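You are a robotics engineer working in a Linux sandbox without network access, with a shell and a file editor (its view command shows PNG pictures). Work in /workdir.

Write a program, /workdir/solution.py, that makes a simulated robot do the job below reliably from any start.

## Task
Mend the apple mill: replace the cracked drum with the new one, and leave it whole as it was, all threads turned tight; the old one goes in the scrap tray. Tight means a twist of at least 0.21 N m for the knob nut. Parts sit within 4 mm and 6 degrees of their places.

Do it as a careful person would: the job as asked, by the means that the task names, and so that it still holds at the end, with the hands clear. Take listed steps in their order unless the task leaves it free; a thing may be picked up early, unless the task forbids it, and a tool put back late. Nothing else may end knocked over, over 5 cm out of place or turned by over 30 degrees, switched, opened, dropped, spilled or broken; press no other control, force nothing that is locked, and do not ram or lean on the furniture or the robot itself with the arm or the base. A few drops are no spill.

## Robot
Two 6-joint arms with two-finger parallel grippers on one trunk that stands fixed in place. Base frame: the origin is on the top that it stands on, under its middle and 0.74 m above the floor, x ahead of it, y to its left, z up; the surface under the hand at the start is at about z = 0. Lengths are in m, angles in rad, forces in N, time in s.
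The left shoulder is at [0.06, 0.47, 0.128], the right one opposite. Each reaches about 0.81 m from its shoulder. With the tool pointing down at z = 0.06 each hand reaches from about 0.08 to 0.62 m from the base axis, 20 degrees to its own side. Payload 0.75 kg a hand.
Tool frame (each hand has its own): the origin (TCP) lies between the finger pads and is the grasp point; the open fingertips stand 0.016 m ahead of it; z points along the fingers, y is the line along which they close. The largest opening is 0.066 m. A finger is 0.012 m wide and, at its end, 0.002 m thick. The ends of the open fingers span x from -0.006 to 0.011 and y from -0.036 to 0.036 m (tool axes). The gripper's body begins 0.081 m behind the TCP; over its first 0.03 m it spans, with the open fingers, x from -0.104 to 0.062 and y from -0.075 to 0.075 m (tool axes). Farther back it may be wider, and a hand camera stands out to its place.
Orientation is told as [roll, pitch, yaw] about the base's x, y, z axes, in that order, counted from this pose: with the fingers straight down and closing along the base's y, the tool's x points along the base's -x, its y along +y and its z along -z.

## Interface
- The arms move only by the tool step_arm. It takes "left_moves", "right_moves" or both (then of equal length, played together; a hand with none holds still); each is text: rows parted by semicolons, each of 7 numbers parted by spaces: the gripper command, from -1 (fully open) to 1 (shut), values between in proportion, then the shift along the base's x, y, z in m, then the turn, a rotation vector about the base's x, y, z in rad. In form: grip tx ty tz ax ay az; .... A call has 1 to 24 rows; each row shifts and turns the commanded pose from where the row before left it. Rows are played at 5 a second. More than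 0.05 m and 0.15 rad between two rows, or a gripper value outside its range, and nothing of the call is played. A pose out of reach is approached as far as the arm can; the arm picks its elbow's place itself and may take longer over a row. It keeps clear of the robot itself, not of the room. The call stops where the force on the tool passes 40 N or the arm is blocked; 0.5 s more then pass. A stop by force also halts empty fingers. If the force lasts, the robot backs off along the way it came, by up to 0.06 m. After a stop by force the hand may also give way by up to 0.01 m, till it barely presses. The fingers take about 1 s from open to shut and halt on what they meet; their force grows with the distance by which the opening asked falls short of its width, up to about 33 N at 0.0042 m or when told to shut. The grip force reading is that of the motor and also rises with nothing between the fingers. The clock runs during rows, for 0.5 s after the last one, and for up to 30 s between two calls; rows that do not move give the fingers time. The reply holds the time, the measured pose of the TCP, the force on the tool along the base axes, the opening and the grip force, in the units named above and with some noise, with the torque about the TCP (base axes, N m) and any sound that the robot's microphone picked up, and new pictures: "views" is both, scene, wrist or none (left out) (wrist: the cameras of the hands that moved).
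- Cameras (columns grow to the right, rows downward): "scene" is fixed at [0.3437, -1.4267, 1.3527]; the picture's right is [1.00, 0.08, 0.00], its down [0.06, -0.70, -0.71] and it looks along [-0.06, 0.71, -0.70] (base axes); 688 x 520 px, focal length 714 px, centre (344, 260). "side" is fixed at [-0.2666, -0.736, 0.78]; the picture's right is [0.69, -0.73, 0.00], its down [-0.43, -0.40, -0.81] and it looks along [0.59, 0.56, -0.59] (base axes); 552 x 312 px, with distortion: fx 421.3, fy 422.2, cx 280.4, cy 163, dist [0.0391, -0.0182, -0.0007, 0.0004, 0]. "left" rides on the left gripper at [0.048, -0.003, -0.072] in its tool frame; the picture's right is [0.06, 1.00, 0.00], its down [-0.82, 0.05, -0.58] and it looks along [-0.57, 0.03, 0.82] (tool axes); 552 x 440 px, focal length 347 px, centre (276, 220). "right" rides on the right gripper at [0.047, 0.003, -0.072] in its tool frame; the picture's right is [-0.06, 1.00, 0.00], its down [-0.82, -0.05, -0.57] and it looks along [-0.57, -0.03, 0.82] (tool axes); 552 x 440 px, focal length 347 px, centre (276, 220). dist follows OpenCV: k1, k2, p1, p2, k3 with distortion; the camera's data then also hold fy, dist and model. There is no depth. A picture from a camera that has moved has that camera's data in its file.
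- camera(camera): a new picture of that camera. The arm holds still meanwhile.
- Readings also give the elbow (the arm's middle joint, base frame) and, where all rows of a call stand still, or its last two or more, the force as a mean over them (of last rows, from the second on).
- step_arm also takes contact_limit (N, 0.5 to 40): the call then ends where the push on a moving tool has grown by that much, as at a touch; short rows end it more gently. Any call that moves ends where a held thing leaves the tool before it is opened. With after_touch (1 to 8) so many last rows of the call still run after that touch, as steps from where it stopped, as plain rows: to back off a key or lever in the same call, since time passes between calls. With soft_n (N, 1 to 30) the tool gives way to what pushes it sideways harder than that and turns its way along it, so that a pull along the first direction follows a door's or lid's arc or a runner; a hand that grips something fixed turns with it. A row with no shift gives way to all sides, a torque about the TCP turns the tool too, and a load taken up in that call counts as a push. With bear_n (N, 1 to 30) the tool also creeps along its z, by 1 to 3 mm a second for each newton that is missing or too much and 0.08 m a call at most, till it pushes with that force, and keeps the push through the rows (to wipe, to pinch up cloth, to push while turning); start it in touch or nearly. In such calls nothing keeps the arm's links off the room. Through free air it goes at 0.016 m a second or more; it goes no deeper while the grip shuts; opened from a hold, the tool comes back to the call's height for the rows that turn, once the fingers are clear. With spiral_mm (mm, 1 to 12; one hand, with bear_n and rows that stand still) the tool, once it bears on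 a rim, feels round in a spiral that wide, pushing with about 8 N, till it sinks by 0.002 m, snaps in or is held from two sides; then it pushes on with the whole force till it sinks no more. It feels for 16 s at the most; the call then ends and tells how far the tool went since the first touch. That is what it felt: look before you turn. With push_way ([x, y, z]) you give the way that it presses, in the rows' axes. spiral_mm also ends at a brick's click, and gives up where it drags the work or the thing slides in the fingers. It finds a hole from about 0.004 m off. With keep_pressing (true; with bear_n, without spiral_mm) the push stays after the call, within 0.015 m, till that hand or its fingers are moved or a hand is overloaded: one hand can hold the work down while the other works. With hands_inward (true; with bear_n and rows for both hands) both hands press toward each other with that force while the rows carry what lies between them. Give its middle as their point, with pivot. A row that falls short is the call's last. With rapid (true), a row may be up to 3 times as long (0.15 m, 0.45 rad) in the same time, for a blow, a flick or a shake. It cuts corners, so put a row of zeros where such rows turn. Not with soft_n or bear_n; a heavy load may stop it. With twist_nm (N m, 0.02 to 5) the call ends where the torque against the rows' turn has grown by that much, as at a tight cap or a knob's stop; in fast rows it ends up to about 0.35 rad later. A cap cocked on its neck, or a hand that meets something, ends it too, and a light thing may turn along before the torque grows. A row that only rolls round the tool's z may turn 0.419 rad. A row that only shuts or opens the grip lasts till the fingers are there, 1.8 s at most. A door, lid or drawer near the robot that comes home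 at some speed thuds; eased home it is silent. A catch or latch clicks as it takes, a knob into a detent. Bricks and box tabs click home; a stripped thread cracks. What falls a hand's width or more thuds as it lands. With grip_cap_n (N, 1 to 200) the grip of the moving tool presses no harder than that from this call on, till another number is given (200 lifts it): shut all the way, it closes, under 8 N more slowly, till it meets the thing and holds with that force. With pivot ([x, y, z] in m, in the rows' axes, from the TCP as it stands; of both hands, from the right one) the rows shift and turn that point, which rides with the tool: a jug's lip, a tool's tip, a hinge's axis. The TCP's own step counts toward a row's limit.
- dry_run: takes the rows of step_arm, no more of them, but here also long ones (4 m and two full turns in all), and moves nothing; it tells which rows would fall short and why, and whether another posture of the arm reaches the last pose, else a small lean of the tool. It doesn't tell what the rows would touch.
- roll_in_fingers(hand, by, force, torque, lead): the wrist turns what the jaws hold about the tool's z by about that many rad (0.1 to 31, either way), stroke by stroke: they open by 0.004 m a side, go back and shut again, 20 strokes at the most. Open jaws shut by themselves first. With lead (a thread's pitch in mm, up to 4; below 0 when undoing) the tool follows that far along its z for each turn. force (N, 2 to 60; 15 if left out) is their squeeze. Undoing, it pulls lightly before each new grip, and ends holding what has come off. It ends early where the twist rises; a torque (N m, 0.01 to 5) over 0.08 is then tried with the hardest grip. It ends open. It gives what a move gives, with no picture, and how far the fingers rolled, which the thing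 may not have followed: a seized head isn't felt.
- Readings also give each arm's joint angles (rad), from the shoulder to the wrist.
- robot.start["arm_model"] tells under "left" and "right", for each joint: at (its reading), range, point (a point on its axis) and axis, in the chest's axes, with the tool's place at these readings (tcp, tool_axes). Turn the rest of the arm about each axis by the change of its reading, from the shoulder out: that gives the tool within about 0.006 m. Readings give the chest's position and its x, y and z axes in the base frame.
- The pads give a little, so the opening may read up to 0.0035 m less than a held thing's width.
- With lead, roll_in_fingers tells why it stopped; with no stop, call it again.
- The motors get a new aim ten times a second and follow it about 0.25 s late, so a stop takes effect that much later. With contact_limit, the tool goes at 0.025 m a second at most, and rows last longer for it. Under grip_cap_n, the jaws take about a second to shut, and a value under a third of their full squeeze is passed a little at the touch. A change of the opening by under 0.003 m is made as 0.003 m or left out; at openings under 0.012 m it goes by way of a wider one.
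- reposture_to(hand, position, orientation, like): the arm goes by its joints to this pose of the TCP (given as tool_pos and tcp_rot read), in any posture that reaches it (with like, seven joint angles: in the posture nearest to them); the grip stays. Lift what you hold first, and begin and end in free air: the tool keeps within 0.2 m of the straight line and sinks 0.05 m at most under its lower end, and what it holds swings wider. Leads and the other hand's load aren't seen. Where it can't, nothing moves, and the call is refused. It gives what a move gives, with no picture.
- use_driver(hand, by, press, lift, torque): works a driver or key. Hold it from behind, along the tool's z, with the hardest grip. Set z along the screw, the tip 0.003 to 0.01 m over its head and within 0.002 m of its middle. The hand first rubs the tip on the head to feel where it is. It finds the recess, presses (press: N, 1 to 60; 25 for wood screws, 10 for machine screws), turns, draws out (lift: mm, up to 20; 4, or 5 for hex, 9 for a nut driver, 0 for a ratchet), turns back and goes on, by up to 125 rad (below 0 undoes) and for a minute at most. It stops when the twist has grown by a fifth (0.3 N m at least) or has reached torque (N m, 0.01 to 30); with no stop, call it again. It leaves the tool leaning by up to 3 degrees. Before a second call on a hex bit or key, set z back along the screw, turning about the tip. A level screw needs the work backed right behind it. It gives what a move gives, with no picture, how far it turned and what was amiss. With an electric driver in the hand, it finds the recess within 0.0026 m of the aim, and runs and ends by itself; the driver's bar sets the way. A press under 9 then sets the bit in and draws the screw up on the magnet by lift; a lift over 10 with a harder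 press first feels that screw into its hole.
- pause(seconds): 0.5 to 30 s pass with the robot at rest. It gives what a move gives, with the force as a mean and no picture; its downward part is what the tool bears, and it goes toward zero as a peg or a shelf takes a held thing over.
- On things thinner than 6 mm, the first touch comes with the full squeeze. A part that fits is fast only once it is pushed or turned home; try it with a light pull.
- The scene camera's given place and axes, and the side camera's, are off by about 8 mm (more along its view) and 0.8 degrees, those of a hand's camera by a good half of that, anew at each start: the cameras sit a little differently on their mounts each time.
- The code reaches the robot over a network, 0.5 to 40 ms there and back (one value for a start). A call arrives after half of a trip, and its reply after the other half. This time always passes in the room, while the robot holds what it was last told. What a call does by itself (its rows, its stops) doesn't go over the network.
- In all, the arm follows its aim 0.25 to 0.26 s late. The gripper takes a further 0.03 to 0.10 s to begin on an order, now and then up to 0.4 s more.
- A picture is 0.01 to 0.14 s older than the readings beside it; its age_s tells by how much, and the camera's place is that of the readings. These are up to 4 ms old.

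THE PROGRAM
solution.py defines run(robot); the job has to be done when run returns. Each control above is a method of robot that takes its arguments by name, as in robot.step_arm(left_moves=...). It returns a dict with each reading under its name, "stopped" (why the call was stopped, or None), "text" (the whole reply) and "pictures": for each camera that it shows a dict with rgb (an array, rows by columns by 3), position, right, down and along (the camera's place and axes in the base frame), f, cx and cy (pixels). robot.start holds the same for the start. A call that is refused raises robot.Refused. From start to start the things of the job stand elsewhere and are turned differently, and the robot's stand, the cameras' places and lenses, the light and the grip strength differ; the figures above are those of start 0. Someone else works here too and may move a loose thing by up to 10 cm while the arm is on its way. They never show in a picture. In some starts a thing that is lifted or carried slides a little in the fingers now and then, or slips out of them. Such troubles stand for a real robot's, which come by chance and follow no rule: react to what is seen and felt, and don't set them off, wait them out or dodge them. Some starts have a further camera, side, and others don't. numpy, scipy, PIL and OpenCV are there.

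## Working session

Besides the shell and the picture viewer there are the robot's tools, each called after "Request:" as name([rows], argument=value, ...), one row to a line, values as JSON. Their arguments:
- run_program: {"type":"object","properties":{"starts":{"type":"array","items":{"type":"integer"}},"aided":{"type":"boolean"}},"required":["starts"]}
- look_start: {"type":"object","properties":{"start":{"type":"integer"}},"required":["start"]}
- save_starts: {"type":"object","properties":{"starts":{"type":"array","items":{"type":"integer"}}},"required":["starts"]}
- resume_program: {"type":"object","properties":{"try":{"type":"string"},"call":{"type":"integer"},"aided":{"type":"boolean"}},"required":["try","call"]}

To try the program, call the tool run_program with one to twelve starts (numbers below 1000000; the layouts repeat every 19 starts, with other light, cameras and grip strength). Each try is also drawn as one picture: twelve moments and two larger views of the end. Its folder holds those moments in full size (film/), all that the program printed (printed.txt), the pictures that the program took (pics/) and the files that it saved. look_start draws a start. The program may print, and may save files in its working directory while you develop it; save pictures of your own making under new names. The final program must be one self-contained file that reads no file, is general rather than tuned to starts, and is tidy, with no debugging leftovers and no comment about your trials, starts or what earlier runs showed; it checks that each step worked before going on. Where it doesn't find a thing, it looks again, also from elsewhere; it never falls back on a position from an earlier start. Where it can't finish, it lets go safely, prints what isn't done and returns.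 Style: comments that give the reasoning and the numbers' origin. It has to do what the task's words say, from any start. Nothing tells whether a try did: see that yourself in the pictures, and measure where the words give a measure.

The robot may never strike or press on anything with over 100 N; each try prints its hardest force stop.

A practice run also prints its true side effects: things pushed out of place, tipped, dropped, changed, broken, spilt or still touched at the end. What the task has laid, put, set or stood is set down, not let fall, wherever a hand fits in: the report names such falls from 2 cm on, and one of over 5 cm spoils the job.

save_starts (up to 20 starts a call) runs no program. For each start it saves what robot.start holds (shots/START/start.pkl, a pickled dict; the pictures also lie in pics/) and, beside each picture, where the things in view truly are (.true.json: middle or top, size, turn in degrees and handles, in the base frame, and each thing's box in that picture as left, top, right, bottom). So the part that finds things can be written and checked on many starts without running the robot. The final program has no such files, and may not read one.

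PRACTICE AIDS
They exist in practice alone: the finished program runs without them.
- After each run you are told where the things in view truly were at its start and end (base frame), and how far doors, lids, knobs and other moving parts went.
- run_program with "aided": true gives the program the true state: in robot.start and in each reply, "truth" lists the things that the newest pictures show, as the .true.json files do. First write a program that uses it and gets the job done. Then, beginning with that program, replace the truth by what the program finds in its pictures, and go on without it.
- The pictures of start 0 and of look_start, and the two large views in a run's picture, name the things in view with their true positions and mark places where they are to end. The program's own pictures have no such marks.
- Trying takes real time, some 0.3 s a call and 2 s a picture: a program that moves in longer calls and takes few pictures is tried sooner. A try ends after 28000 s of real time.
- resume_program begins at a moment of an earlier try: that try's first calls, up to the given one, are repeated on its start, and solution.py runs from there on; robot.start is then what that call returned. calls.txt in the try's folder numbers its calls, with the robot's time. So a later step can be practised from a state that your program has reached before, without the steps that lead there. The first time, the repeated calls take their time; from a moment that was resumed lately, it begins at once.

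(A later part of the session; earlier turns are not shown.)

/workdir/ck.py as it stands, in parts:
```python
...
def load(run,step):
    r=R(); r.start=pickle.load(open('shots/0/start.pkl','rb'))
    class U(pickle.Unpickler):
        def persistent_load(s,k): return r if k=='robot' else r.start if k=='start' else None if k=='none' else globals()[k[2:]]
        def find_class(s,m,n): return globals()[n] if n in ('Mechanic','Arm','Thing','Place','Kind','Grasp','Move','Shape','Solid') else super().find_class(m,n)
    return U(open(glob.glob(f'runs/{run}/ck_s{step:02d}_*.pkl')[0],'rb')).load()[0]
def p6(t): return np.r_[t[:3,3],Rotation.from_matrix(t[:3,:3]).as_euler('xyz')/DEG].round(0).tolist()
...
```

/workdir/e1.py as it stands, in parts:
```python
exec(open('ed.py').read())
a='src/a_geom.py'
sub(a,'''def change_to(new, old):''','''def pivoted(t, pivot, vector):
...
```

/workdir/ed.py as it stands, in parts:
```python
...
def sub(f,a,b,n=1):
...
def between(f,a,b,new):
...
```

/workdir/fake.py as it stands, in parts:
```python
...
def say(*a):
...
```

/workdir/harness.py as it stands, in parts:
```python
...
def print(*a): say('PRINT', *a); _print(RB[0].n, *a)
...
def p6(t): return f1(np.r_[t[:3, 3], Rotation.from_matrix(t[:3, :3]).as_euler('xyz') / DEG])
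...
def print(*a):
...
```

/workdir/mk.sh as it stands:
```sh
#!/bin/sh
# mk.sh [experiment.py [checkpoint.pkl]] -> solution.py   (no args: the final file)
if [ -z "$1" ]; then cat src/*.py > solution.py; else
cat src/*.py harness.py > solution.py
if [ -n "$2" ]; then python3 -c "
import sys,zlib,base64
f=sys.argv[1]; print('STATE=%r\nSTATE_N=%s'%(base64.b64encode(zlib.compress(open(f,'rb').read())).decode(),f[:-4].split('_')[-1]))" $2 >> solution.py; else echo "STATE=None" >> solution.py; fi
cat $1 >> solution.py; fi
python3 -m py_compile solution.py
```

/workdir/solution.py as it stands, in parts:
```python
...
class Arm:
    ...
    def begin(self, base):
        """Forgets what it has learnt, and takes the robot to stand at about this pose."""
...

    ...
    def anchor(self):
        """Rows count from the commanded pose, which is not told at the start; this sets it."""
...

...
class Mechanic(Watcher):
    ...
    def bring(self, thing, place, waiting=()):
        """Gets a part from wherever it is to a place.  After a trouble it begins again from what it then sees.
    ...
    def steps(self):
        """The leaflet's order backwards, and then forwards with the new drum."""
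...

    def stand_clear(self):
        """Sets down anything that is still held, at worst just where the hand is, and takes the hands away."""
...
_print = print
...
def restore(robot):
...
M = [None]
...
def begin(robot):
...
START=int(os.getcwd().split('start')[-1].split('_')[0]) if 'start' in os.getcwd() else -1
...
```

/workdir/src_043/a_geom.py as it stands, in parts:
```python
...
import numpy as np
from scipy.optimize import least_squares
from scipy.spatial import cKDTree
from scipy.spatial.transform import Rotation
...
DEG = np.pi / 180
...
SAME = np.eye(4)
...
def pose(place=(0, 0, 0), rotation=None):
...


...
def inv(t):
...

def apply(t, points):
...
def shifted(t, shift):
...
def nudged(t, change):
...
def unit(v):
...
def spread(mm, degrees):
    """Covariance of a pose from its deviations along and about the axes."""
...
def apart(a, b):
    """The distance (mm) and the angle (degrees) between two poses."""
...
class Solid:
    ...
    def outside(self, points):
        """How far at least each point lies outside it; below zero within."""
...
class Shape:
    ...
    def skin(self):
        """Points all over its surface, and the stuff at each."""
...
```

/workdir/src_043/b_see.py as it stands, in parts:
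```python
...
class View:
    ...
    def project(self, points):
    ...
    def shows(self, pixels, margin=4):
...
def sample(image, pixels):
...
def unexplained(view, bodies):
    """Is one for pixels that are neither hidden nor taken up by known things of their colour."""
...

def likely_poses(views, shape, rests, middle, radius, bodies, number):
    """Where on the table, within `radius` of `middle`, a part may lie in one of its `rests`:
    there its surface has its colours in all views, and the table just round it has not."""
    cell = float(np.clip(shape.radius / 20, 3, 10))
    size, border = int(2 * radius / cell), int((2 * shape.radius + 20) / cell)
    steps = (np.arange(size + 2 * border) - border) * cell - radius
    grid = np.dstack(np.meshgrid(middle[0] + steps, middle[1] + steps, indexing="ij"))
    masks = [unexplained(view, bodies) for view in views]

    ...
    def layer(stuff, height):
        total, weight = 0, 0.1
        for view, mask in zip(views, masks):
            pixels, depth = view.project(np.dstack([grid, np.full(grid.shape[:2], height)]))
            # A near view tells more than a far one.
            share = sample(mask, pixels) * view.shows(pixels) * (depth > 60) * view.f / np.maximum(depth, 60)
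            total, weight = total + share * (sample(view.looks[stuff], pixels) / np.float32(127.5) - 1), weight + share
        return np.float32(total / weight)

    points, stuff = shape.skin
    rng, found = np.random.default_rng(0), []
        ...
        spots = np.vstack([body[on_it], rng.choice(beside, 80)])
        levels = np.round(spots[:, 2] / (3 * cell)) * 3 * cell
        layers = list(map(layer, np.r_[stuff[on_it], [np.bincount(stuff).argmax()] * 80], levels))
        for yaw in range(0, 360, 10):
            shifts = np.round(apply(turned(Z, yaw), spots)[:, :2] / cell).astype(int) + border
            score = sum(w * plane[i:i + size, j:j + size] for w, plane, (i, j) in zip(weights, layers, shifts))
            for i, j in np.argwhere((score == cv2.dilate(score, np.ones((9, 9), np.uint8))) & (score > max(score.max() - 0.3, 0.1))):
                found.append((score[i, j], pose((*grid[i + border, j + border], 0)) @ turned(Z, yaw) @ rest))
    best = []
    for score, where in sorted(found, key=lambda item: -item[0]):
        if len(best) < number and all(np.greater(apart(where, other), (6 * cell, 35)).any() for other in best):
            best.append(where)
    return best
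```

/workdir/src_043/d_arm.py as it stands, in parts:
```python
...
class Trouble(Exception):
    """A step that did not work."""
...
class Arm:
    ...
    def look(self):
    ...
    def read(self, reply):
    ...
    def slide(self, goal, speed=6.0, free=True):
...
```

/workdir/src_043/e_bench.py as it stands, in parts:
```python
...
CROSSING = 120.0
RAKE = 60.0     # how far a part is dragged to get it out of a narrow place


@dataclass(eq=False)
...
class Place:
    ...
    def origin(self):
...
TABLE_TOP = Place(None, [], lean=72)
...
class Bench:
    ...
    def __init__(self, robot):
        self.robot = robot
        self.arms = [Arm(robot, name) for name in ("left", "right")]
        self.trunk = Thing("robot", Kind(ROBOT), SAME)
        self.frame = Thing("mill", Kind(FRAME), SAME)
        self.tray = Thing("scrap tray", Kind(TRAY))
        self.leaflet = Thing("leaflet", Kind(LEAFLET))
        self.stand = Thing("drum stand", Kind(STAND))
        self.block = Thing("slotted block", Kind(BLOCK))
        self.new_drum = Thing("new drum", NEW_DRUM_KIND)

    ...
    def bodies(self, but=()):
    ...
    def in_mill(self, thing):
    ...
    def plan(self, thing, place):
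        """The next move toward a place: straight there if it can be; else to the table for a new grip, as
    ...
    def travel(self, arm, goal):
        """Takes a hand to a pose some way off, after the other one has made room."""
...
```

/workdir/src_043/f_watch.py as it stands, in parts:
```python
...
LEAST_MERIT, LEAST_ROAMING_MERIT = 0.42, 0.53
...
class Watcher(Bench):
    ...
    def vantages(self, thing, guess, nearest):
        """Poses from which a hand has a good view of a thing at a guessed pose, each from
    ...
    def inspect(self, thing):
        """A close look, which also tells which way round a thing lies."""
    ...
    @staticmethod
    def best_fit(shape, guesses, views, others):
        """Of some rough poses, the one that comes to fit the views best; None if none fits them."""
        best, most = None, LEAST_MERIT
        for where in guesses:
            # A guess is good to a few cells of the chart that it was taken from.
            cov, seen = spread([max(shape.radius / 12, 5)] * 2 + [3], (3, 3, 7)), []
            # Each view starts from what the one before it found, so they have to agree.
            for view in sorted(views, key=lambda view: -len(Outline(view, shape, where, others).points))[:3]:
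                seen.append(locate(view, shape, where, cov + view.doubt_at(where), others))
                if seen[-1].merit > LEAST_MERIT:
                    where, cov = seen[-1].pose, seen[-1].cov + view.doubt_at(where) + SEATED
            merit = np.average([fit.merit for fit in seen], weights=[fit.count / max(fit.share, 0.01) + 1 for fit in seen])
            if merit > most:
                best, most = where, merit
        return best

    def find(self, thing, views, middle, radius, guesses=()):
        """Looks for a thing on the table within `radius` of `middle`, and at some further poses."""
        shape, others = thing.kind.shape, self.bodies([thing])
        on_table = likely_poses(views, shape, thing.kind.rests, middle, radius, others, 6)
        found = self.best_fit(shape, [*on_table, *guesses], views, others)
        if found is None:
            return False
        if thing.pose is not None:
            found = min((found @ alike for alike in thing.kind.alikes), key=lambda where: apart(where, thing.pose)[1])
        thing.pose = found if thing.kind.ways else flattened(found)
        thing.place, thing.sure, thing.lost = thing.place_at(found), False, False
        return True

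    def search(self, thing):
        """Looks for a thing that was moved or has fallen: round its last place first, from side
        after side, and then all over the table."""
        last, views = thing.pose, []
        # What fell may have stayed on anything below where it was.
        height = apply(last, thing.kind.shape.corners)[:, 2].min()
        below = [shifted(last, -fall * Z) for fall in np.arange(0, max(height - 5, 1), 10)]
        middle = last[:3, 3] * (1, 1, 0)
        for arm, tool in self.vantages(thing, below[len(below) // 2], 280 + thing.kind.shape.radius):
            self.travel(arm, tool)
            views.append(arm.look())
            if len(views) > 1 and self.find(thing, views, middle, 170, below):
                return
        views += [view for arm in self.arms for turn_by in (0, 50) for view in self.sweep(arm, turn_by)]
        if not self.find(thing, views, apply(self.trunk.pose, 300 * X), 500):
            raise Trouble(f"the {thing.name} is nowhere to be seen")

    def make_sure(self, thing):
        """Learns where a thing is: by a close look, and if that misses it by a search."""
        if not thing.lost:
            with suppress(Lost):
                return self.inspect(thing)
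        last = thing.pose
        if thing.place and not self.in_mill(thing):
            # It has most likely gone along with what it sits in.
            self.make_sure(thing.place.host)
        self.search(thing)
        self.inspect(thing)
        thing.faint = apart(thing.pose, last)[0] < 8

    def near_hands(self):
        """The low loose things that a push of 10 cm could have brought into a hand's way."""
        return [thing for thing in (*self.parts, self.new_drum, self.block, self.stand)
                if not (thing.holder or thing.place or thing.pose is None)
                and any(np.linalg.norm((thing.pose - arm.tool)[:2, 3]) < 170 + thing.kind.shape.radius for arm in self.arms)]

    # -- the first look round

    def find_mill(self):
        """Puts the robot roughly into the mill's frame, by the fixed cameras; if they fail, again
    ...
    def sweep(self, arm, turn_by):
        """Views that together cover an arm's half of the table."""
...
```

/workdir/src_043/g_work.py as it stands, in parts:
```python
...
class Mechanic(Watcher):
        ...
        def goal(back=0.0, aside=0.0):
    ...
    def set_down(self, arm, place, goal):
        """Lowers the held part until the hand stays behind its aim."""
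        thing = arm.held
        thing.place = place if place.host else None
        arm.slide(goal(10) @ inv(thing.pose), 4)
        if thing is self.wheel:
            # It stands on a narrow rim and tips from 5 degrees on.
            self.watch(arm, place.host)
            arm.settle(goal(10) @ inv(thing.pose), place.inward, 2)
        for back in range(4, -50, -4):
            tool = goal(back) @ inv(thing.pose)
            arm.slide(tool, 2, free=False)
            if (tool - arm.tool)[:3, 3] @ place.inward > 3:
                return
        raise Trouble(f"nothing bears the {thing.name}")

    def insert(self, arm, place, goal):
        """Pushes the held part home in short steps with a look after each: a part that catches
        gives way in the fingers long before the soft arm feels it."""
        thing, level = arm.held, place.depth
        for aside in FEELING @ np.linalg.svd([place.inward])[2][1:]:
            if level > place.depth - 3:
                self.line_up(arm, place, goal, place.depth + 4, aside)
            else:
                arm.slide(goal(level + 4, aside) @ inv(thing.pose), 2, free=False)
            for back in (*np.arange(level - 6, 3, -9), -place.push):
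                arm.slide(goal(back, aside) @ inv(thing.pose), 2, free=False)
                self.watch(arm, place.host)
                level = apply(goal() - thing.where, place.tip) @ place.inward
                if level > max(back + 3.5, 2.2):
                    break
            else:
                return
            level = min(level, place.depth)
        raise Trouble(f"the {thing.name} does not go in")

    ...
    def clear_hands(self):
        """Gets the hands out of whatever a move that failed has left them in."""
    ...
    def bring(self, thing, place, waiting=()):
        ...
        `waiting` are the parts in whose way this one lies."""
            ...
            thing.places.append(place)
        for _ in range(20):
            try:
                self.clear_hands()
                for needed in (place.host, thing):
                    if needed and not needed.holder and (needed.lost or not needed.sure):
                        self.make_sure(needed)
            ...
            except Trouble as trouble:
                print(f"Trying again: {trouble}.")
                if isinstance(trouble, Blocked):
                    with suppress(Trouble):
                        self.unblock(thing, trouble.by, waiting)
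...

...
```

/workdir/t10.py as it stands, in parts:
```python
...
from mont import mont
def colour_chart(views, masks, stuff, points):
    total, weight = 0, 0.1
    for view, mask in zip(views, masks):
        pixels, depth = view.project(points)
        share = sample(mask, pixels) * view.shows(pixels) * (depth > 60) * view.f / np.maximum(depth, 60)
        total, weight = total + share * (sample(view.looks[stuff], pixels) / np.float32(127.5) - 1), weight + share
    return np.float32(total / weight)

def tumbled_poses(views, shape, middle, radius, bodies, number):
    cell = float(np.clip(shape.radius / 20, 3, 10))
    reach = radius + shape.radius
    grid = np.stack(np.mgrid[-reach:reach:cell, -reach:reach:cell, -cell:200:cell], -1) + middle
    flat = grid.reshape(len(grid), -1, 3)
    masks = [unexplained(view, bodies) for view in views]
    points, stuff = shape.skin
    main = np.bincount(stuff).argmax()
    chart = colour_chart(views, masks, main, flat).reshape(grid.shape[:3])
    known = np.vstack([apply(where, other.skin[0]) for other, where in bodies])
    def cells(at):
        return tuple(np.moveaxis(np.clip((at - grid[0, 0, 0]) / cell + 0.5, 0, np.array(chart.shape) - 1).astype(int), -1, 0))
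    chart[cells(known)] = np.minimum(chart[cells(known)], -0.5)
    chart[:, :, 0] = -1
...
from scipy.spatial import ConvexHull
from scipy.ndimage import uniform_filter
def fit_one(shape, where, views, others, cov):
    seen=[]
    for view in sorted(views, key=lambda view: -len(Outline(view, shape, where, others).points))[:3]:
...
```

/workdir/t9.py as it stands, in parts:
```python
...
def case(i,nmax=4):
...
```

```bash
cd /workdir && ./lg.sh 043_start50 1305 1365 "mill" | cut -c1-200 | head -50; sed -n 260,319p src/d_arm.py
```

```text
1307 see wheel ok 0.85/154 0.86 d [-0.3 -0.6 0.7 0.3 -5.8 0.2] err [-0.5 -0.3 1.0] y0.0 t90 
1307 CHECKPOINT s13
1307 STEP 13 hopper t 2510.5 rss 367
1311 went r [49.5 -444.0 330.0 180.0 0.0 179.8] miss [1.3 0.1 -0.2 -0.1 0.3 0.4]
1315 went l [236.9 40.9 89.4 -179.8 -29.8 -90.0] miss [0.3 1.1 0.2 0.4 0.1 -0.1]
1316 see hopper ok 0.08/41 0.66 WIDE d [33.8 -15.0 2.0 -0.0 -0.0 -9.1] err [0.0 -0.1 0.8] y171.0 t0 
1319 see hopper ok 0.58/230 0.59 d [0.3 -1.1 0.7 -0.1 0.3 -0.5] err [0.5 -1.1 1.6] y171.0 t0 
1319 PRINT Trying again: the left arm does not reach so far.
1326 went l [53.6 556.0 330.0 180.0 0.0 179.8] miss [0.6 0.2 0.3 0.0 0.1 -0.4]
1329 went r [186.7 7.5 99.8 180.0 -0.0 -99.5] miss [-0.4 0.3 2.9 -0.1 0.4 0.4]
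1330 see hopper ok 0.68/315 0.68 d [-0.3 -0.2 -2.2 -0.0 -0.1 0.7] err [0.2 -1.3 -0.6] y171.0 t0 
1333 see hopper ok 0.66/296 0.66 d [-0.4 -0.2 0.4 -0.1 0.0 0.0] err [-0.2 -1.4 -0.2] y171.0 t0 
1339 closed 5.3 F 32
1340 push miss [0.0 -0.1 -1.2 -0.2 0.0 0.0] F [2.1 1.4 -6.5]
1340 PRINT Trying again: the right arm has no clear way.
1340 PRINT STEPFAIL 13 4x Trying again: the right arm has no clear way.
1340 choose hopper -> table right from [186.6 7.4 70.1 -179.7 -0.2 -98.5] e1.5 to [61.6 -361.6 52.3 -180.0 0.0 -135.0] e0.0 1.7s
1346 went r [61.6 -361.6 172.3 -180.0 0.0 -135.0] miss [1.1 -0.0 1.8 -0.5 -0.0 -0.1]
1347 held hopper ok 0.82/351 0.82 d [1.3 0.1 -0.6 -0.3 -0.1 0.2] err [-2.2 -1.5 2.6] y135.0 t1 
1349 went r [62.4 -360.6 76.5 -179.7 -0.1 -134.8] miss [-0.6 0.5 0.2 0.1 0.0 -0.4]
1350 held hopper ok 0.83/356 0.83 d [-0.1 0.1 -0.1 -0.0 0.3 0.0] err [-2.0 -1.5 2.1] y135.0 t1 
1352 push miss [0.5 -0.7 0.2 0.2 0.0 -0.0] F [0.6 0.0 2.9]
1353 push miss [0.6 -0.5 1.8 -0.2 -0.1 -0.0] F [-0.6 -0.7 10.2]
1354 push miss [0.7 -0.4 5.3 -0.1 -0.4 0.0] F [-7.3 -2.1 27.5]
1359 see hopper ok 0.71/336 0.71 d [0.1 -0.2 0.4 -0.0 0.1 -0.0] err [-2.3 -1.7 1.7] y135.0 t0 
1362 went r [49.5 -444.0 330.0 180.0 0.0 179.8] miss [0.0 0.1 -0.2 -0.1 0.0 0.1]
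1362 CHECKPOINT s14
1362 STEP 14 nut t 2656.1 rss 376
1365 went l [-163.1 156.5 120.9 179.6 0.1 156.7] miss [0.1 -1.0 2.0 -0.2 0.4 0.1]
        elbow, wrist, axes = self.links(q)
        hand = wrist + 110 * axes[5]
        arms = [0 * X, (elbow + hand) / 2 - self.shoulder, hand - elbow, hand - wrist, hand - wrist, 0 * X]
        lever_arm = (np.cross(arms, -Z) * axes).sum(1) / 1000
        return self.bias - SAG * lever_arm, DRAG + DRAG_BY_LOAD * abs(lever_arm)

    def follow(self, path, speed, free=True, **options):
        """Runs through joint angles at `speed` mm a row, each joint's aim leading it by
        what friction takes, so that the tool keeps to the path."""
        if self.allowed(self.q) and not self.allowed(path[-1]):
            raise Trouble(f"the {self.name} arm does not reach so far")
        path = np.array([self.q, *path])
        tools = [self.forward(q) for q in path]
        steps = [change_to(b, a) for a, b in zip(tools, tools[1:])]
        travel = np.cumsum([0] + [max(np.linalg.norm(s[:3]), 230 * np.linalg.norm(s[3:]), 1e-6) for s in steps])
        # Fast moves begin and end gently.
        rows = int(np.ceil(travel[-1] / speed)) + (3 if speed > 8 else 0)
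        pace = np.minimum(np.minimum(np.arange(rows) + 1, rows - np.arange(rows)), 3 if speed > 8 else 1)
        marks = np.cumsum(pace) / pace.sum() * travel[-1]
        middle, band = self.friction(self.q)
        at, side, aims = self.q, np.clip((self.aim - middle - self.q) / band, -1, 1), []
        driven = np.zeros(6, bool)
        for q in np.array([np.interp(marks, travel, joint) for joint in path.T]).T:
            # The band is known to about 2 mrad, so it is not crossed for less than that.
            moves = (abs(q - at) > 0.0015) | ((q - at) * side > 0) & (abs(side) > 0.6)
            side, at, driven = np.where(moves, np.sign(q - at), side), np.where(moves, q, at), driven | moves
            middle, band = self.friction(q)
            aims.append(at + middle + side * band)
        self.play(aims, **options)
        if free:
            # The true command wanders off the one sent by some tenths of a mm a call.
            self.bias = self.bias + np.where(driven, 0.7, 0.3) * np.clip(at - self.q, -0.015, 0.015)

    def line(self, goal, start=None):
        """Joint angles along the straight way between two poses; the wrist rolls evenly."""
        start = self.tool if start is None else start
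        change = np.r_[goal[:3, 3] - start[:3, 3], swing(start[:3, 2], goal[:3, 2])]
        rolls = self.joints_for(start)[5], self.joints_for(goal)[5]
        steps = max(np.linalg.norm(change[:3]) / 6, np.linalg.norm(change[3:]) / 0.05, abs(rolls[1] - rolls[0]) / 0.1)
        return [np.r_[self.joints_for(nudged(start, change * share))[:5], np.interp(share, (0, 1), rolls)]
                for share in np.linspace(0, 1, 2 + int(steps))[1:]]

    def slide(self, goal, speed=6.0, free=True):
        self.follow(self.line(goal), speed, free)

    def settle(self, goal, way, within, point=(0, 0, 16), tries=5):
        """Brings a point of the tool to within so many mm of the line that runs through its goal
        along `way`.  A joint at rest sticks and then jumps, so each try backs off 4 mm
        and comes in moving."""
        for attempt in range(tries):
            miss = change_to(goal @ pose(point), self.tool @ pose(point))
            along = miss[:3] @ way
            near = np.linalg.norm(miss[:3] - along * way) < within and abs(along) < 1.5 and np.linalg.norm(miss[3:]) < 0.8 * DEG
            if near or attempt > 1 and along > 3:
                return
            self.follow([self.joints_for(shifted(goal, -4 * way)), self.joints_for(goal)], 2)

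    def open_to(self, opening, **options):
        self.grip = float(np.clip(1 - 2 * opening / WIDEST, -1, 1))
        self.play([self.aim], **options)
```

```bash
cd /workdir && cat ed.py && cat > e6.py <<'E'
exec(open('ed.py').read())
a,b='src/a_geom.py','src/b_see.py'
sub(a,"from scipy.optimize import least_squares\nfrom scipy.spatial import cKDTree","from scipy.ndimage import uniform_filter\nfrom scipy.optimize import least_squares\nfrom scipy.spatial import ConvexHull, cKDTree")
sub(b,'''def likely_poses(views''','''def colour_chart(views, masks, stuff, points):
    """How far the views agree that a stuff is at each of a grid of points: from -1 to 1."""
    total, weight = 0, 0.1
    for view, mask in zip(views, masks):
        pixels, depth = view.project(points)
        # A near view tells more than a far one.
        share = sample(mask, pixels) * view.shows(pixels) * (depth > 60) * view.f / np.maximum(depth, 60)
        total, weight = total + share * (sample(view.looks[stuff], pixels) / np.float32(127.5) - 1), weight + share
    return np.float32(total / weight)


def best_apart(scored, number, distance, angle):
    """The best few of some (score, pose) pairs, no two of them alike."""
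    best = []
    for _, where in sorted(scored, key=lambda item: -item[0]):
        if len(best) < number and all(np.greater(apart(where, other), (distance, angle)).any() for other in best):
            best.append(where)
    return best


def likely_poses(views''')
sub(b,'''        total, weight = 0, 0.1
        for view, mask in zip(views, masks):
            pixels, depth = view.project(np.dstack([grid, np.full(grid.shape[:2], height)]))
            # A near view tells more than a far one.
            share = sample(mask, pixels) * view.shows(pixels) * (depth > 60) * view.f / np.maximum(depth, 60)
            total, weight = total + share * (sample(view.looks[stuff], pixels) / np.float32(127.5) - 1), weight + share
        return np.float32(total / weight)

    points''','''        return colour_chart(views, masks, stuff, np.dstack([grid, np.full(grid.shape[:2], height)]))

    points''')
sub(b,'''    best = []
    for score, where in sorted(found, key=lambda item: -item[0]):
        if len(best) < number and all(np.greater(apart(where, other), (6 * cell, 35)).any() for other in best):
            best.append(where)
    return best
''','''    return best_apart(found, number, 6 * cell, 35)


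def tumbled_poses(views, shape, middle, radius, bodies, number):
    """The same for a part that may lean on something or lie on top of it, any way up.  That is too
    many poses to try in turn, so the best of many drawn by chance climb by steps that grow shorter."""
    (points, stuff), rng = shape.skin, np.random.default_rng(0)
    cell, reach, main = max(shape.radius / 20, 3), radius + shape.radius, np.bincount(stuff).argmax()
    grid = np.stack(np.mgrid[-reach:reach:cell, -reach:reach:cell, -cell:200:cell], -1) + middle
    masks = [unexplained(view, bodies) for view in views]
    chart = colour_chart(views, masks, main, grid.reshape(len(grid), -1, 3)).reshape(grid.shape[:3])

    def cells(at):
        return tuple(np.moveaxis(np.clip((at - grid[0, 0, 0]) / cell + 0.5, 0, np.array(chart.shape) - 1).astype(int), -1, 0))

    # It is neither within the known things nor under the table.
    chart[cells(np.vstack([apply(where, other.skin[0]) for other, where in bodies]))] = chart[:, :, 0] = -1
    body = points - shape.middle
    hull, beside = ConvexHull(body).equations, rng.choice(body, 4000) + unit(rng.normal(size=(4000, 3))) * 4 * cell
    beside = beside[(beside @ hull[:, :3].T + hull[:, 3]).max(1) > 2 * cell]
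    spots = np.vstack([rng.choice(body[stuff == main], 120), rng.choice(beside, 120)])

    def score(draws):
        at = draws[:, None, :3] + spots @ Rotation.from_rotvec(-draws[:, 3:]).as_matrix()
        return chart[cells(at)] @ np.repeat([1, -0.6], 120)

    odds = np.exp(8.0 * uniform_filter(chart, int(0.7 * shape.radius / cell)).ravel().astype(float))
    draws = np.c_[rng.choice(grid.reshape(-1, 3), 20000, p=odds / odds.sum()), Rotation.from_quat(rng.normal(size=(20000, 4))).as_rotvec()]
    draws = draws[np.argsort(-np.concatenate([score(some) for some in np.split(draws, 20)]))[:300]]
    scores = score(draws)
    for step in np.geomspace(0.3, 0.03, 150):
        tries = draws + rng.normal(size=draws.shape) * step * np.repeat([0.4 * shape.radius, 1.2], 3)
        new = score(tries)
        draws, scores = np.where((new > scores)[:, None], tries, draws), np.maximum(new, scores)
    return best_apart(zip(scores, (nudged(SAME, draw) @ pose(-shape.middle) for draw in draws)), number, 6 * cell, 25)


def is_buried(shape, where, bodies):
    """Would a good deal of a part be within other things?"""
    points = apply(where, shape.skin[0])
    return np.any([solid.outside(apply(inv(at), points)) < -1 for other, at in bodies for solid in other.solids], 0).mean() > 0.3
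''')
sub(f,'''    def best_fit(shape, guesses, views, others):
        """Of some rough poses, the one that comes to fit the views best; None if none fits them."""
        best, most = None, LEAST_MERIT
        for where in guesses:
            # A guess is good to a few cells of the chart that it was taken from.
            cov, seen = spread([max(shape.radius / 12, 5)] * 2 + [3], (3, 3, 7)), []''','''    def best_fit(shape, guesses, views, others, level=3):
        """Of some rough poses, the one that comes to fit the views best; None if none fits them.
        Their height and tilt are good to `level` mm and degrees."""
        best, most = None, LEAST_MERIT
        for where in guesses:
            # A guess is good to a few cells of the chart that it was taken from.
            cov, seen = spread([max(shape.radius / 12, 5)] * 2 + [level], (level, level, 7)), []''')
sub(f,"            if merit > most:\n","            if merit > most and not is_buried(shape, where, others):\n")
sub(f,'''    def find(self, thing, views, middle, radius, guesses=()):
        """Looks for a thing on the table within `radius` of `middle`, and at some further poses."""
        shape, others = thing.kind.shape, self.bodies([thing])
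        on_table = likely_poses(views, shape, thing.kind.rests, middle, radius, others, 6)
        found = self.best_fit(shape, [*on_table, *guesses], views, others)
''','''    def find(self, thing, views, middle, radius, below=()):
        """Looks for a thing on the table within `radius` of `middle`.  One that may have fallen is
        also looked for at the poses `below` its last one, and lying any way up."""
        shape, others = thing.kind.shape, self.bodies([thing])
        guesses = likely_poses(views, shape, thing.kind.rests, middle, radius, others, 6)
        if below:
            guesses += below + tumbled_poses(views, shape, middle, radius, others, 6)
        found = self.best_fit(shape, guesses, views, others, 7 if below else 3)
''')
E
python3 e6.py && (timeout 570 python3 -u t9.py $(seq -s, 0 2 50) > f1.txt 2>&1 &  timeout 570 python3 -u t9.py $(seq -s, 1 2 50) > f2.txt 2>&1; wait); sort -n f1.txt f2.txt | head -60
```

```text
c,d,e,f,g=['src/'+x for x in ('c_parts.py','d_arm.py','e_bench.py','f_watch.py','g_work.py')]
def sub(f,a,b,n=1):
    s=open(f).read(); assert s.count(a)==n,(f,a,s.count(a)); open(f,'w').write(s.replace(a,b))
def between(f,a,b,new):
    s=open(f).read(); i=s.index(a); j=s.index(b,i); open(f,'w').write(s[:i]+new+s[j:])
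0 50 hopper true [159.  18.  28.] 0 ['2:4'] [159.0, 22.0, -1.0, 0.0, -0.0, 7.0] 15s
1 50 handwheel true [  39. -238.   13.] 157 ['2:5'] [45.0, -240.0, 20.0, 113.0, 6.0, 52.0] 12s
2 50 cracked drum true [103.  39.  24.] 160 ['2:-', '3:-', '4:8'] [110.0, 59.0, 18.0, 5.0, -70.0, -27.0] 76s
3 50 bearing cap true [-199.  312.    7.] 90 ['2:1'] [-194.0, 299.0, 6.0, -89.0, 1.0, 21.0] 6s
4 50 handwheel true [  51. -323.   14.] 156 ['2:2'] [48.0, -329.0, 24.0, 111.0, 12.0, -66.0] 7s
5 51 hopper true [  0.  -1. 146.] 0 ['2:2'] [-1.0, -0.0, 117.0, -0.0, 0.0, 0.0] 32s
6 51 bearing cap true [  83. -141.   14.] 0 ['2:1'] [84.0, -141.0, -0.0, 1.0, -1.0, -154.0] 7s
7 51 new drum true [-45. 122.  24.] 22 ['2:2'] [-63.0, 125.0, 22.0, -0.0, -23.0, 82.0] 13s
8 51 spacer ring true [  76. -328.   12.] 90 ['2:3'] [78.0, -327.0, 10.0, 1.0, 0.0, 89.0] 3s
9 51 handwheel true [159.  34.  49.] 90 ['2:4'] [147.0, 37.0, 46.0, -0.0, 56.0, 89.0] 11s
10 51 hopper true [-218.  256.   28.] 0 ['2:2'] [-219.0, 256.0, -2.0, 0.0, 1.0, -0.0] 9s
11 52 hopper true [179. 131.  52.] 5 ['2:1'] [180.0, 133.0, 24.0, 3.0, -4.0, 52.0] 16s
12 52 handwheel true [ -10. -133.   49.] 90 ['2:3'] [-12.0, -119.0, 46.0, 0.0, -11.0, -0.0] 7s
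13 52 spacer ring true [ 185. -249.    7.] 180 ['2:-', '3:-', '4:2'] [186.0, -249.0, 6.0, -89.0, -1.0, 90.0] 14s
14 52 bearing cap true [ 120. -121.   14.] 0 ['2:1'] [120.0, -120.0, -0.0, 0.0, -0.0, 169.0] 7s
15 53 knob nut true [-118.   10.   12.] 83 ['2:-', '3:-', '4:8'] [-117.0, -32.0, 4.0, -87.0, 67.0, 6.0] 24s
16 53 hopper true [168. -64.  72.] 132 ['2:2'] [158.0, -48.0, 91.0, -180.0, 48.0, 121.0] 16s
17 53 cracked drum true [ 25. -19.  96.] 124 ['2:3'] [26.0, -1.0, 93.0, -0.0, -3.0, 1.0] 21s
18 53 bearing cap true [-201.  277.   14.] 0 ['2:2'] [-202.0, 278.0, -1.0, 0.0, 1.0, 2.0] 6s
19 53 spacer ring true [-216. -120.   12.] 90 ['2:4'] [-216.0, -118.0, 9.0, 180.0, 0.0, -88.0] 4s
20 53 knob nut true [-140. -147.   40.] 0 ['2:6'] [-140.0, -145.0, -6.0, 0.0, -0.0, -50.0] 6s
21 54 knob nut true [118.  28.  12.] 83 ['2:-'] [56.0, 55.0, 207.0, 1.0, -0.0, 61.0] 7s
22 54 knob nut true [ 44. 346.  40.] 0 ['2:482'] [-108.0, -111.0, -4.0, -0.0, -0.0, 17.0] 6s
23 54 hopper true [-17.  33. 145.] 3 ['2:2'] [-18.0, 34.0, 116.0, 3.0, -1.0, 20.0] 25s
24 54 bearing cap true [171. -58.   7.] 90 ['2:2'] [185.0, -62.0, 5.0, 88.0, 1.0, -109.0] 8s
25 54 bearing cap true [ 50. 188.  14.] 0 ['2:3'] [50.0, 191.0, 0.0, -0.0, -1.0, 71.0] 6s
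26 54 spacer ring true [  84. -211.   12.] 90 ['2:3'] [85.0, -210.0, 9.0, 0.0, -1.0, -92.0] 2s
27 54 handwheel true [ -20. -458.   13.] 157 ['2:3'] [-23.0, -465.0, 23.0, 113.0, 4.0, -51.0] 9s
28 54 knob nut true [ -52. -122.   12.] 83 ['2:3'] [-57.0, -159.0, 3.0, -68.0, 61.0, 14.0] 5s
29 55 knob nut true [ -45. -155.   12.] 83 ['2:-', '3:3'] [-48.0, -116.0, 6.0, -60.0, 64.0, -149.0] 16s
30 55 hopper true [-206.  133.   48.] 148 ['2:-', '3:-', '4:1'] [-195.0, 142.0, 72.0, 148.0, -0.0, -47.0] 107s
31 56 hopper true [ 38.  -7. 157.] 10 ['2:3'] [37.0, -2.0, 132.0, 7.0, 4.0, -28.0] 23s
32 56 bearing cap true [270. 139.   7.] 90 ['2:3'] [272.0, 155.0, 6.0, 92.0, -0.0, 1.0] 8s
33 57 hopper true [  0.   0. 146.] 0 ['2:1'] [0.0, -0.0, 117.0, -0.0, -0.0, -0.0] 25s
34 57 bearing cap true [-246.  155.    7.] 90 ['2:2'] [-241.0, 168.0, 9.0, 91.0, -0.0, -20.0] 7s
35 57 new drum true [139.  76.  23.] 100 ['2:2'] [126.0, 67.0, 21.0, -0.0, 9.0, 124.0] 15s
36 57 hopper true [-198.  275.   28.] 0 ['2:1'] [-199.0, 275.0, -0.0, 0.0, 0.0, 6.0] 15s
37 57 knob nut true [-153. -183.   12.] 83 ['2:3'] [-133.0, -148.0, 7.0, -81.0, 64.0, 159.0] 7s
38 58 knob nut true [-36. -58. 174.] 0 ['2:3'] [-36.0, -57.0, 131.0, 1.0, -0.0, -157.0] 7s
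39 58 handwheel true [  32. -213.   13.] 157 ['2:3'] [38.0, -215.0, 22.0, 113.0, 4.0, 64.0] 6s
40 58 handwheel true [  33. -313.   15.] 155 ['2:1'] [31.0, -319.0, 27.0, 109.0, 17.0, -69.0] 9s
41 58 hopper true [116. 510.  28.] 0 ['2:3'] [118.0, 512.0, 2.0, 1.0, -0.0, 0.0] 9s
42 58 knob nut true [-169.  -75.   40.] 0 ['2:3'] [-170.0, -73.0, -2.0, 0.0, 0.0, -92.0] 4s
43 59 knob nut true [-119.  -73.   12.] 83 ['2:3'] [-102.0, -106.0, 1.0, -62.0, 62.0, 52.0] 6s
44 59 hopper true [  0.  -1. 146.] 0 ['2:1'] [1.0, -1.0, 118.0, -0.0, -0.0, 0.0] 10s
45 59 handwheel true [ -38. -181.   13.] 157 ['2:3'] [-31.0, -183.0, 22.0, 113.0, 8.0, 56.0] 10s
46 59 spacer ring true [-13. -54. 130.] 87 ['2:2'] [-13.0, -54.0, 132.0, -3.0, 1.0, 2.0] 2s
47 59 bearing cap true [-201.  -85.    7.] 90 ['2:-', '3:1'] [-188.0, -83.0, 5.0, 87.0, -2.0, -83.0] 14s
48 59 new drum true [-188.  287.   23.] 169 ['2:3'] [-203.0, 279.0, 20.0, 1.0, -12.0, 115.0] 5s
49 59 bearing cap true [ 87. 426.   7.] 90 ['2:1'] [80.0, 438.0, 5.0, 88.0, 1.0, 28.0] 5s
50 59 hopper true [277.  -1.  28.] 0 ['2:1'] [278.0, -1.0, 1.0, 0.0, -0.0, -10.0] 7s
```

```bash
cd /workdir && cat > e7.py <<'E'
exec(open('ed.py').read())
sub(f,'''    def best_fit(shape, guesses, views, others, level=3):
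        """Of some rough poses, the one that comes to fit the views best; None if none fits them.
        Their height and tilt are good to `level` mm and degrees."""
        best, most = None, LEAST_MERIT
''','''    def best_fit(shape, guesses, views, others, fallen=False):
        """Of some rough poses, the one that comes to fit the views best; None if none fits them.
        Less is known of a fallen part's height and tilt, and less is asked of it, as a close look follows."""
        best, most, level = (None, LEAST_MERIT - 0.05, 7) if fallen else (None, LEAST_MERIT, 3)
''')
sub(f,"others, 7 if below else 3)","others, bool(below))")
between(f,"    def search(self, thing):","    def near_hands",'''    def search(self, thing):
        """Looks for a thing that was moved or has fallen: round its last place first, from side
        after side, and then all over the table."""
        last, place, views = thing.pose, thing.place, []

        def turns_up(*region):
            if self.find(thing, views, *region):
                with suppress(Lost):
                    self.inspect(thing)
            if thing.sure:
                thing.faint = apart(thing.pose, last)[0] < 8
            else:
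                thing.pose, thing.place, thing.lost = last, place, True
            return thing.sure

        # What fell may have stayed on anything below where it was.
        thing.sure, height = False, apply(last, thing.kind.shape.corners)[:, 2].min()
        below = [shifted(last, -fall * Z) for fall in np.arange(0, max(height - 5, 1), 10)]
        for arm, tool in self.vantages(thing, below[len(below) // 2], 280 + thing.kind.shape.radius):
            self.travel(arm, tool)
            views.append(arm.look())
            if len(views) > 1 and turns_up(last[:3, 3] * (1, 1, 0), 170, below):
                return
        views += [view for arm in self.arms for turn_by in (0, 50) for view in self.sweep(arm, turn_by)]
        if not turns_up(apply(self.trunk.pose, 300 * X), 500):
            self.patience -= PATIENCE // 4
            raise Trouble(f"the {thing.name} is nowhere to be seen")

    def make_sure(self, thing):
        """Learns where a thing is: by a close look, and if that misses it by a search."""
        if not thing.lost:
            with suppress(Lost):
                return self.inspect(thing)
        if thing.place and not self.in_mill(thing):
            # It has most likely gone along with what it sits in.
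            self.make_sure(thing.place.host)
        self.search(thing)

''')
sub(e,"RAKE = 60.0     # how far a part is dragged to get it out of a narrow place\n","RAKE = 60.0     # how far a part is dragged to get it out of a narrow place\nPATIENCE = 60   # troubles after which the job is given up; a search that fails takes minutes and counts for many\n")
sub(e,"        self.robot = robot\n        self.arms","        self.robot, self.patience = robot, PATIENCE\n        self.arms")
sub(g,'''        for _ in range(20):
            try:
                self.clear_hands()''','''        for _ in range(20):
            if self.patience <= 0:
                break
            try:
                self.clear_hands()''')
sub(g,'''                print(f"Trying again: {trouble}.")
''','''                print(f"Trying again: {trouble}.")
                self.patience -= 1
''')
sub(g,'''        """Lowers the held part until the hand stays behind its aim."""''','''        """Lowers the held part until the hand stays behind its aim.  Heights are known to a few mm, so
        a hand that still follows 12 mm lower has a part that swivels in its fingers, and goes no farther."""''')
sub(g,'''        for back in range(4, -50, -4):
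            tool = goal(back) @ inv(thing.pose)
            arm.slide(tool, 2, free=False)
            if (tool - arm.tool)[:3, 3] @ place.inward > 3:
                return
        raise Trouble(f"nothing bears the {thing.name}")
''','''        for back in range(4, -13, -4):
            tool = goal(back) @ inv(thing.pose)
            arm.slide(tool, 2, free=False)
            if (tool - arm.tool)[:3, 3] @ place.inward > 3:
                return
''')
sub(g,'''        raise Trouble(f"the {thing.name} does not go in")''','''        # It may not sit in the fingers as it seems to, so it is looked at afresh and gripped anew.
        thing.sure, thing.lost = False, True
        raise Trouble(f"the {thing.name} does not go in")''')
E
python3 e7.py; cat > t13.py <<'E'
exec(open('t9.py').read().split("if __name__=='__main__':\n    for i in")[0])
import builtins
for i,p in ((16,[158.0, -48.0, 91.0, -180.0, 48.0, 121.0]),(30,[-195.0, 142.0, 72.0, 148.0, -0.0, -47.0]),(2,[109,57,22.5,0,-70,-23]),(46,[-13,-54,130,0,0,2])):
    c,b,t,vs,tr=case(i,1); b.patience=60
    t.pose=pose(p[:3],Rotation.from_euler('xyz',np.array(p[3:])*DEG).as_matrix()); t.lost=False
    why(b,t,5)
    for k in range(4):
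        try: m=b.plan(t,TABLE_TOP if i!=2 else b.scrap)
        except Trouble as e: builtins.print('  ',e); break
        builtins.print('   plan',m.arm.name,p6(t.pose@m.grasp.tool),'->',p6(m.local)); t.pose=m.place.origin@m.local
        if t.pose[2,2]>.99 or m.place.host: break
E
python3 t13.py 2>&1 | cut -c1-200 | head -50
```

```text
hopper [158.0, -48.0, 91.0, 180.0, 48.0, 121.0] place None 16 reachable
  24.9 left 4.5 [0.38, -0.64, -0.67] [(25, 'bearing cap'), (25, 'mill')] table 87.9
  23.3 right 0.1 [-0.06, 0.1, -0.99] [(23, 'handwheel'), (24, 'bearing cap')] table 75.1
  22.7 right 1.3 [-0.06, 0.1, -0.99] [(23, 'leaflet'), (40, 'bearing cap')] table 75.1
  22.2 right 9.1 [0.36, 0.77, -0.53] [(22, 'handwheel'), (36, 'bearing cap')] table 67.4
  17.5 right 9.7 [0.36, 0.77, -0.53] [(17, 'slotted block'), (18, 'handwheel')] table 41.9
   plan right [110.0, -72.0, 92.0, 180.0, 7.0, -59.0] -> [98.0, -374.0, 49.0, -0.0, 71.0, 45.0]
   plan right [159.0, -374.0, 66.0, 180.0, 26.0, 45.0] -> [113.0, -389.0, 0.0, 0.0, 0.0, 45.0]
hopper [-195.0, 142.0, 72.0, 148.0, 0.0, -47.0] place None 18 reachable
  23.1 left 2.9 [-0.39, -0.36, -0.85] [(23, 'bearing cap'), (23, 'bearing cap')] table 23.1
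  23.1 left 1.6 [-0.39, -0.36, -0.85] [(23, 'bearing cap'), (23, 'bearing cap')] table 23.1
  23.1 left 3.0 [-0.39, -0.36, -0.85] [(23, 'bearing cap'), (23, 'bearing cap')] table 23.1
  23.1 left 1.6 [-0.39, -0.36, -0.85] [(23, 'bearing cap'), (23, 'bearing cap')] table 23.1
  5.9 left 1.6 [-0.39, -0.36, -0.85] [(6, 'robot'), (40, 'bearing cap')] table 80.3
   plan left [-150.0, 166.0, 48.0, -148.0, -0.0, 133.0] -> [43.0, 439.0, 65.0, -115.0, 0.0, 45.0]
   plan left [40.0, 479.0, 121.0, -147.0, -40.0, -158.0] -> [-211.0, 302.0, 49.0, 0.0, -71.0, 0.0]
   plan left [-258.0, 259.0, 63.0, 180.0, -41.0, 0.0] -> [-210.0, 242.0, 0.0, 0.0, 0.0, 0.0]
cracked drum [109.0, 57.0, 22.0, -0.0, -70.0, -23.0] place None 187 reachable
  -2.8 right 0.2 [-0.14, 0.06, -0.99] [(-3, 'mill'), (-3, 'hopper')] table 14.2
  -4.9 right 1.4 [-0.14, 0.06, -0.99] [(-5, 'mill'), (-1, 'hopper')] table 14.2
  -5.1 left 0.7 [0.11, -0.33, -0.94] [(-5, 'hopper'), (11, 'bearing cap')] table 10.7
  -5.5 left 1.2 [-0.14, 0.06, -0.99] [(-5, 'hopper'), (4, 'mill')] table 14.2
  -5.5 right 4.0 [-0.14, 0.06, -0.99] [(-5, 'hopper'), (4, 'mill')] table 14.2
   the hopper is in the way to the cracked drum
spacer ring [-13.0, -54.0, 130.0, 0.0, 0.0, 2.0] place None 73 reachable
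  3.7 right 0.0 [0.0, 0.0, -1.0] [(4, 'bearing cap'), (10, 'cracked drum')] table 121.7
  3.7 right 0.0 [0.0, 0.0, -1.0] [(4, 'bearing cap'), (10, 'cracked drum')] table 121.7
  3.6 right 5.8 [-0.87, -0.03, -0.5] [(4, 'bearing cap'), (9, 'mill')] table 78.1
  2.9 right 5.8 [-0.87, -0.03, -0.5] [(3, 'bearing cap'), (9, 'mill')] table 112.2
  2.8 left 10.3 [0.87, 0.03, -0.5] [(3, 'bearing cap'), (8, 'mill')] table 112.2
   plan right [-10.0, -54.0, 138.0, -180.0, 0.0, -178.0] -> [-143.0, 122.0, 12.0, 0.0, 0.0, 45.0]
```

```bash
cd /workdir
timeout 400 python3 fake.py all 1 0.1 0.05 2>&1 | tail -22 | cut -c1-160; python3 - <<'E'
import pickle
C=pickle.load(open('searches.pkl','rb'))
for i in (2,16,30,46): print(C[i]['run'],C[i]['step'],C[i]['first'],C[i]['last'])
E
head -3 runs/043_start53/calls.txt | cut -c1-150; sed -n 328,334p runs/043_start53/calls.txt | cut -c1-120; cat exp19.py
```

```text
  File "/workdir/src/b_see.py", line 354, in tumbled_poses
    masks = [unexplained(view, bodies) for view in views]
             ~~~~~~~~~~~^^^^^^^^^^^^^^
  File "/workdir/src/b_see.py", line 290, in unexplained
    cv2.fillConvexPoly(drawn[solid.stuff], cv2.convexHull(np.int32(pixels)), 1)
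                       ~~~~~^^^^^^^^^^^^^
IndexError: index 5 is out of bounds for axis 0 with size 1
 n=74 ['move slotted block', 'move new drum', 'drop hopper r1', 'move slotted block'] 8s
18 19 CRASH 08, in turns_up
    if self.find(thing, views, *region):
       ~~~~~~~~~^^^^^^^^^^^^^^^^^^^^^^^
  File "/workdir/src/f_watch.py", line 192, in find
    guesses += below + tumbled_poses(views, shape, middle, radius, others, 6)
                       ~~~~~~~~~~~~~^^^^^^^^^^^^^^^^^^^^^^^^^^^^^^^^^^^^^^^^^
  File "/workdir/src/b_see.py", line 354, in tumbled_poses
    masks = [unexplained(view, bodies) for view in views]
             ~~~~~~~~~~~^^^^^^^^^^^^^^
  File "/workdir/src/b_see.py", line 290, in unexplained
    cv2.fillConvexPoly(drawn[solid.stuff], cv2.convexHull(np.int32(pixels)), 1)
                       ~~~~~^^^^^^^^^^^^^
IndexError: index 5 is out of bounds for axis 0 with size 1
 n=72 ['move new drum', 'move knob nut', 'drop hopper r0', 'move slotted block'] 7s
043_start50 7 509 [73.0, 60.5, 181.4, 1.8, 11.9, -0.7]
043_start53 2 331 [104.9, 31.9, 171.8, 1.5, 0.1, -46.1]
043_start55 2 299 [-17.7, 11.5, 244.3, -3.3, -1.8, 0.6]
043_start59 4 517 [-14.2, -54.9, 177.7, -1.5, 0.5, 0.6]
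1 15.2 s reposture_to
2 15.9 s reposture_to
3 17.4 s step_arm
328 640.4 s step_arm
329 641.5 s step_arm
330 643.7 s step_arm
331 644.8 s step_arm
332 647.3 s step_arm
333 652.6 s step_arm
334 653.4 s reposture_to
def run(robot):
    robot=begin(robot); b,M[0],k0,steps=restore(robot)
    part,place=steps[k0-1]; part.tried=[]; part.sure=False
    try:
        if START in (33,35):
            b.make_sure(part); say('RAKE'); b.rake(part)
        b.bring(part,place); print('OK')
    except Exception as e: say('FAILED',traceback.format_exc()[-1500:]); _print('FAILED',repr(e))
    b.stand_clear()
```

```bash
cd /workdir && grep -n "likely_poses\|best_fit\|def locate\|def find" fake.py | cut -c1-200
```

```text
72:    globals().update(locate=loc,likely_poses=likely)
```

```bash
cd /workdir && sed -i 's/globals().update(locate=loc,likely_poses=likely)/globals().update(locate=loc,likely_poses=likely,tumbled_poses=lambda *a:[])/' fake.py && timeout 500 python3 fake.py all 1 0.1 0.05 2>&1 | tail -22 | cut -c1-160
cat > mk21.py <<'E'
import zlib,base64,glob,pickle,subprocess
C=pickle.load(open('searches.pkl','rb')); S={}
def blob(run,step): return base64.b64encode(zlib.compress(open(glob.glob(f'runs/{run}/ck_s{step:02d}_*.pkl')[0],'rb').read())).decode()
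for i in (2,16,30,46):
    c=C[i]; S[int(c['run'][-2:])]=(c['first'],blob(c['run'],c['step']),c['last'])
d=pickle.load(open('runs/043_start58/view_0845_right.pkl','rb'))
from scipy.spatial.transform import Rotation
import numpy as np
p=d['fits'][-1]['pose']; S[58]=(845,blob('043_start58',12),[*p[:3,3].tolist(),*np.degrees(Rotation.from_matrix(p[:3,:3]).as_euler('xyz')).tolist()])
open('exp21.py','w').write('S=%r\n'%S+'''
STATE_N,STATE,LAST=S[START]
def run(robot):
    first=robot.start; robot=begin(robot); b,M[0],k0,steps=restore(robot); b.patience=30
    part,place=steps[k0]
    part.pose=pose(LAST[:3],Rotation.from_euler('xyz',np.array(LAST[3:])*DEG).as_matrix()); part.place=None; part.lost=START!=58
    try:
        for arm in b.arms: arm.read(first); arm.anchor()
        b.bring(part,place); print('OK')
    except Exception as e: say('FAILED',traceback.format_exc()[-1500:]); _print('FAILED',repr(e))
    b.stand_clear()
''')
E
python3 mk21.py && ./mk.sh exp21.py && wc solution.py
```

```text
0 1 FAIL 6 the bearing cap could not be put in its place: Trying again: the fingers closed to 0 mm, which is not the bearing cap's width. n=593 ['move new drum'
1 2 FAIL 10 the bearing cap could not be put in its place: Trying again: the bearing cap is nowhere to be seen. n=775 ['drop spacer ring r1', 'move knob nut', '
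2 3 FAIL 10 the bearing cap could not be put in its place: Trying again: the bearing cap is nowhere to be seen. n=740 ['drop knob nut r0', 'drop bearing cap r3'
3 4 FAIL 2 the hopper could not be put in its place: Trying again: the hopper is nowhere to be seen. n=444 ['drop knob nut r0', 'move slotted block', 'drop hopp
4 5 FAIL 6 the bearing cap could not be put in its place: Trying again: the fingers closed to 0 mm, which is not the bearing cap's width. n=866 ['drop knob nut 
5 6 DONE n=576 ['move new drum', 'drop handwheel r4', 'move spacer ring', 'move spacer ring', 'handwheel>table', 'drop knob nut r0', 'drop knob nut r2', 'nut>ta
6 7 DONE n=823 ['move slotted block', 'drop knob nut r2', 'move knob nut', 'drop knob nut r0', 'move new drum', 'move new drum', 'drop bearing cap r2', 'move sp
7 8 FAIL 5 the bearing cap could not be put in its place: Trying again: the bearing cap is nowhere to be seen. n=470 ['move slotted block', 'drop spacer ring r1
8 9 FAIL 0 the knob nut could not be put in its place: Trying again: the right arm does not reach so far. n=44 ['drop knob nut r1', 'drop knob nut r1'] 12s
  2424  16256 236696 solution.py
```

Request:
resume_program(try="043_start53", call=331, aided=true)

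```text
start 53: the program ran to its end; ended at 817 s after 83 calls; force stops 0; side effects: none; picture: runs/044_start53/film.png
truly, at the start (base frame, m): new drum middle [0.163, 0.079, 0.024], turned -15.0 degrees; spacer ring middle [0.255, -0.133, 0.089], turned 90.0 degrees; handwheel middle [0.255, -0.164, 0.09], turned 90.0 degrees; bearing cap middle [0.255, -0.002, 0.104], turned -90.0 degrees; bearing cap middle [0.255, -0.118, 0.104], turned -90.0 degrees; wooden hopper middle [0.255, -0.06, 0.146], turned -90.0 degrees; knob nut middle [0.291, -0.002, 0.166], turned -90.0 degrees; knob nut middle [0.219, -0.118, 0.166], turned -90.0 degrees; cracked drum middle [0.255, -0.077, 0.09], turned -90.0 degrees; scrap tray inside top [0.43, 0.2, 0.004], turned -90.0 degrees; drum stand middle [0.27, 0.19, 0.018], turned -90.0 degrees; slotted block middle [0.23, -0.322, 0.009], turned -90.0 degrees; scrap tray middle [0.43, 0.2, 0.013], turned -90.0 degrees
truly, at the end (base frame, m): new drum middle [0.171, 0.109, 0.023], turned -15.0 degrees; handwheel middle [0.255, -0.164, 0.09], turned 90.0 degrees; bearing cap middle [0.255, -0.002, 0.104], turned -90.0 degrees; bearing cap middle [0.255, -0.118, 0.104], turned -90.0 degrees; wooden hopper middle [0.372, -0.447, 0.028], turned -45.0 degrees; knob nut middle [0.087, -0.101, 0.04], turned 88.0 degrees; knob nut middle [0.115, -0.207, 0.04], turned -92.0 degrees; cracked drum middle [0.255, -0.077, 0.09], turned -90.0 degrees; scrap tray inside top [0.43, 0.2, 0.004], turned -90.0 degrees; slotted block middle [0.23, -0.322, 0.009], turned -90.0 degrees; leaflet middle [0.581, -0.359, 0.133], turned -71.0 degrees
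411 OK
```

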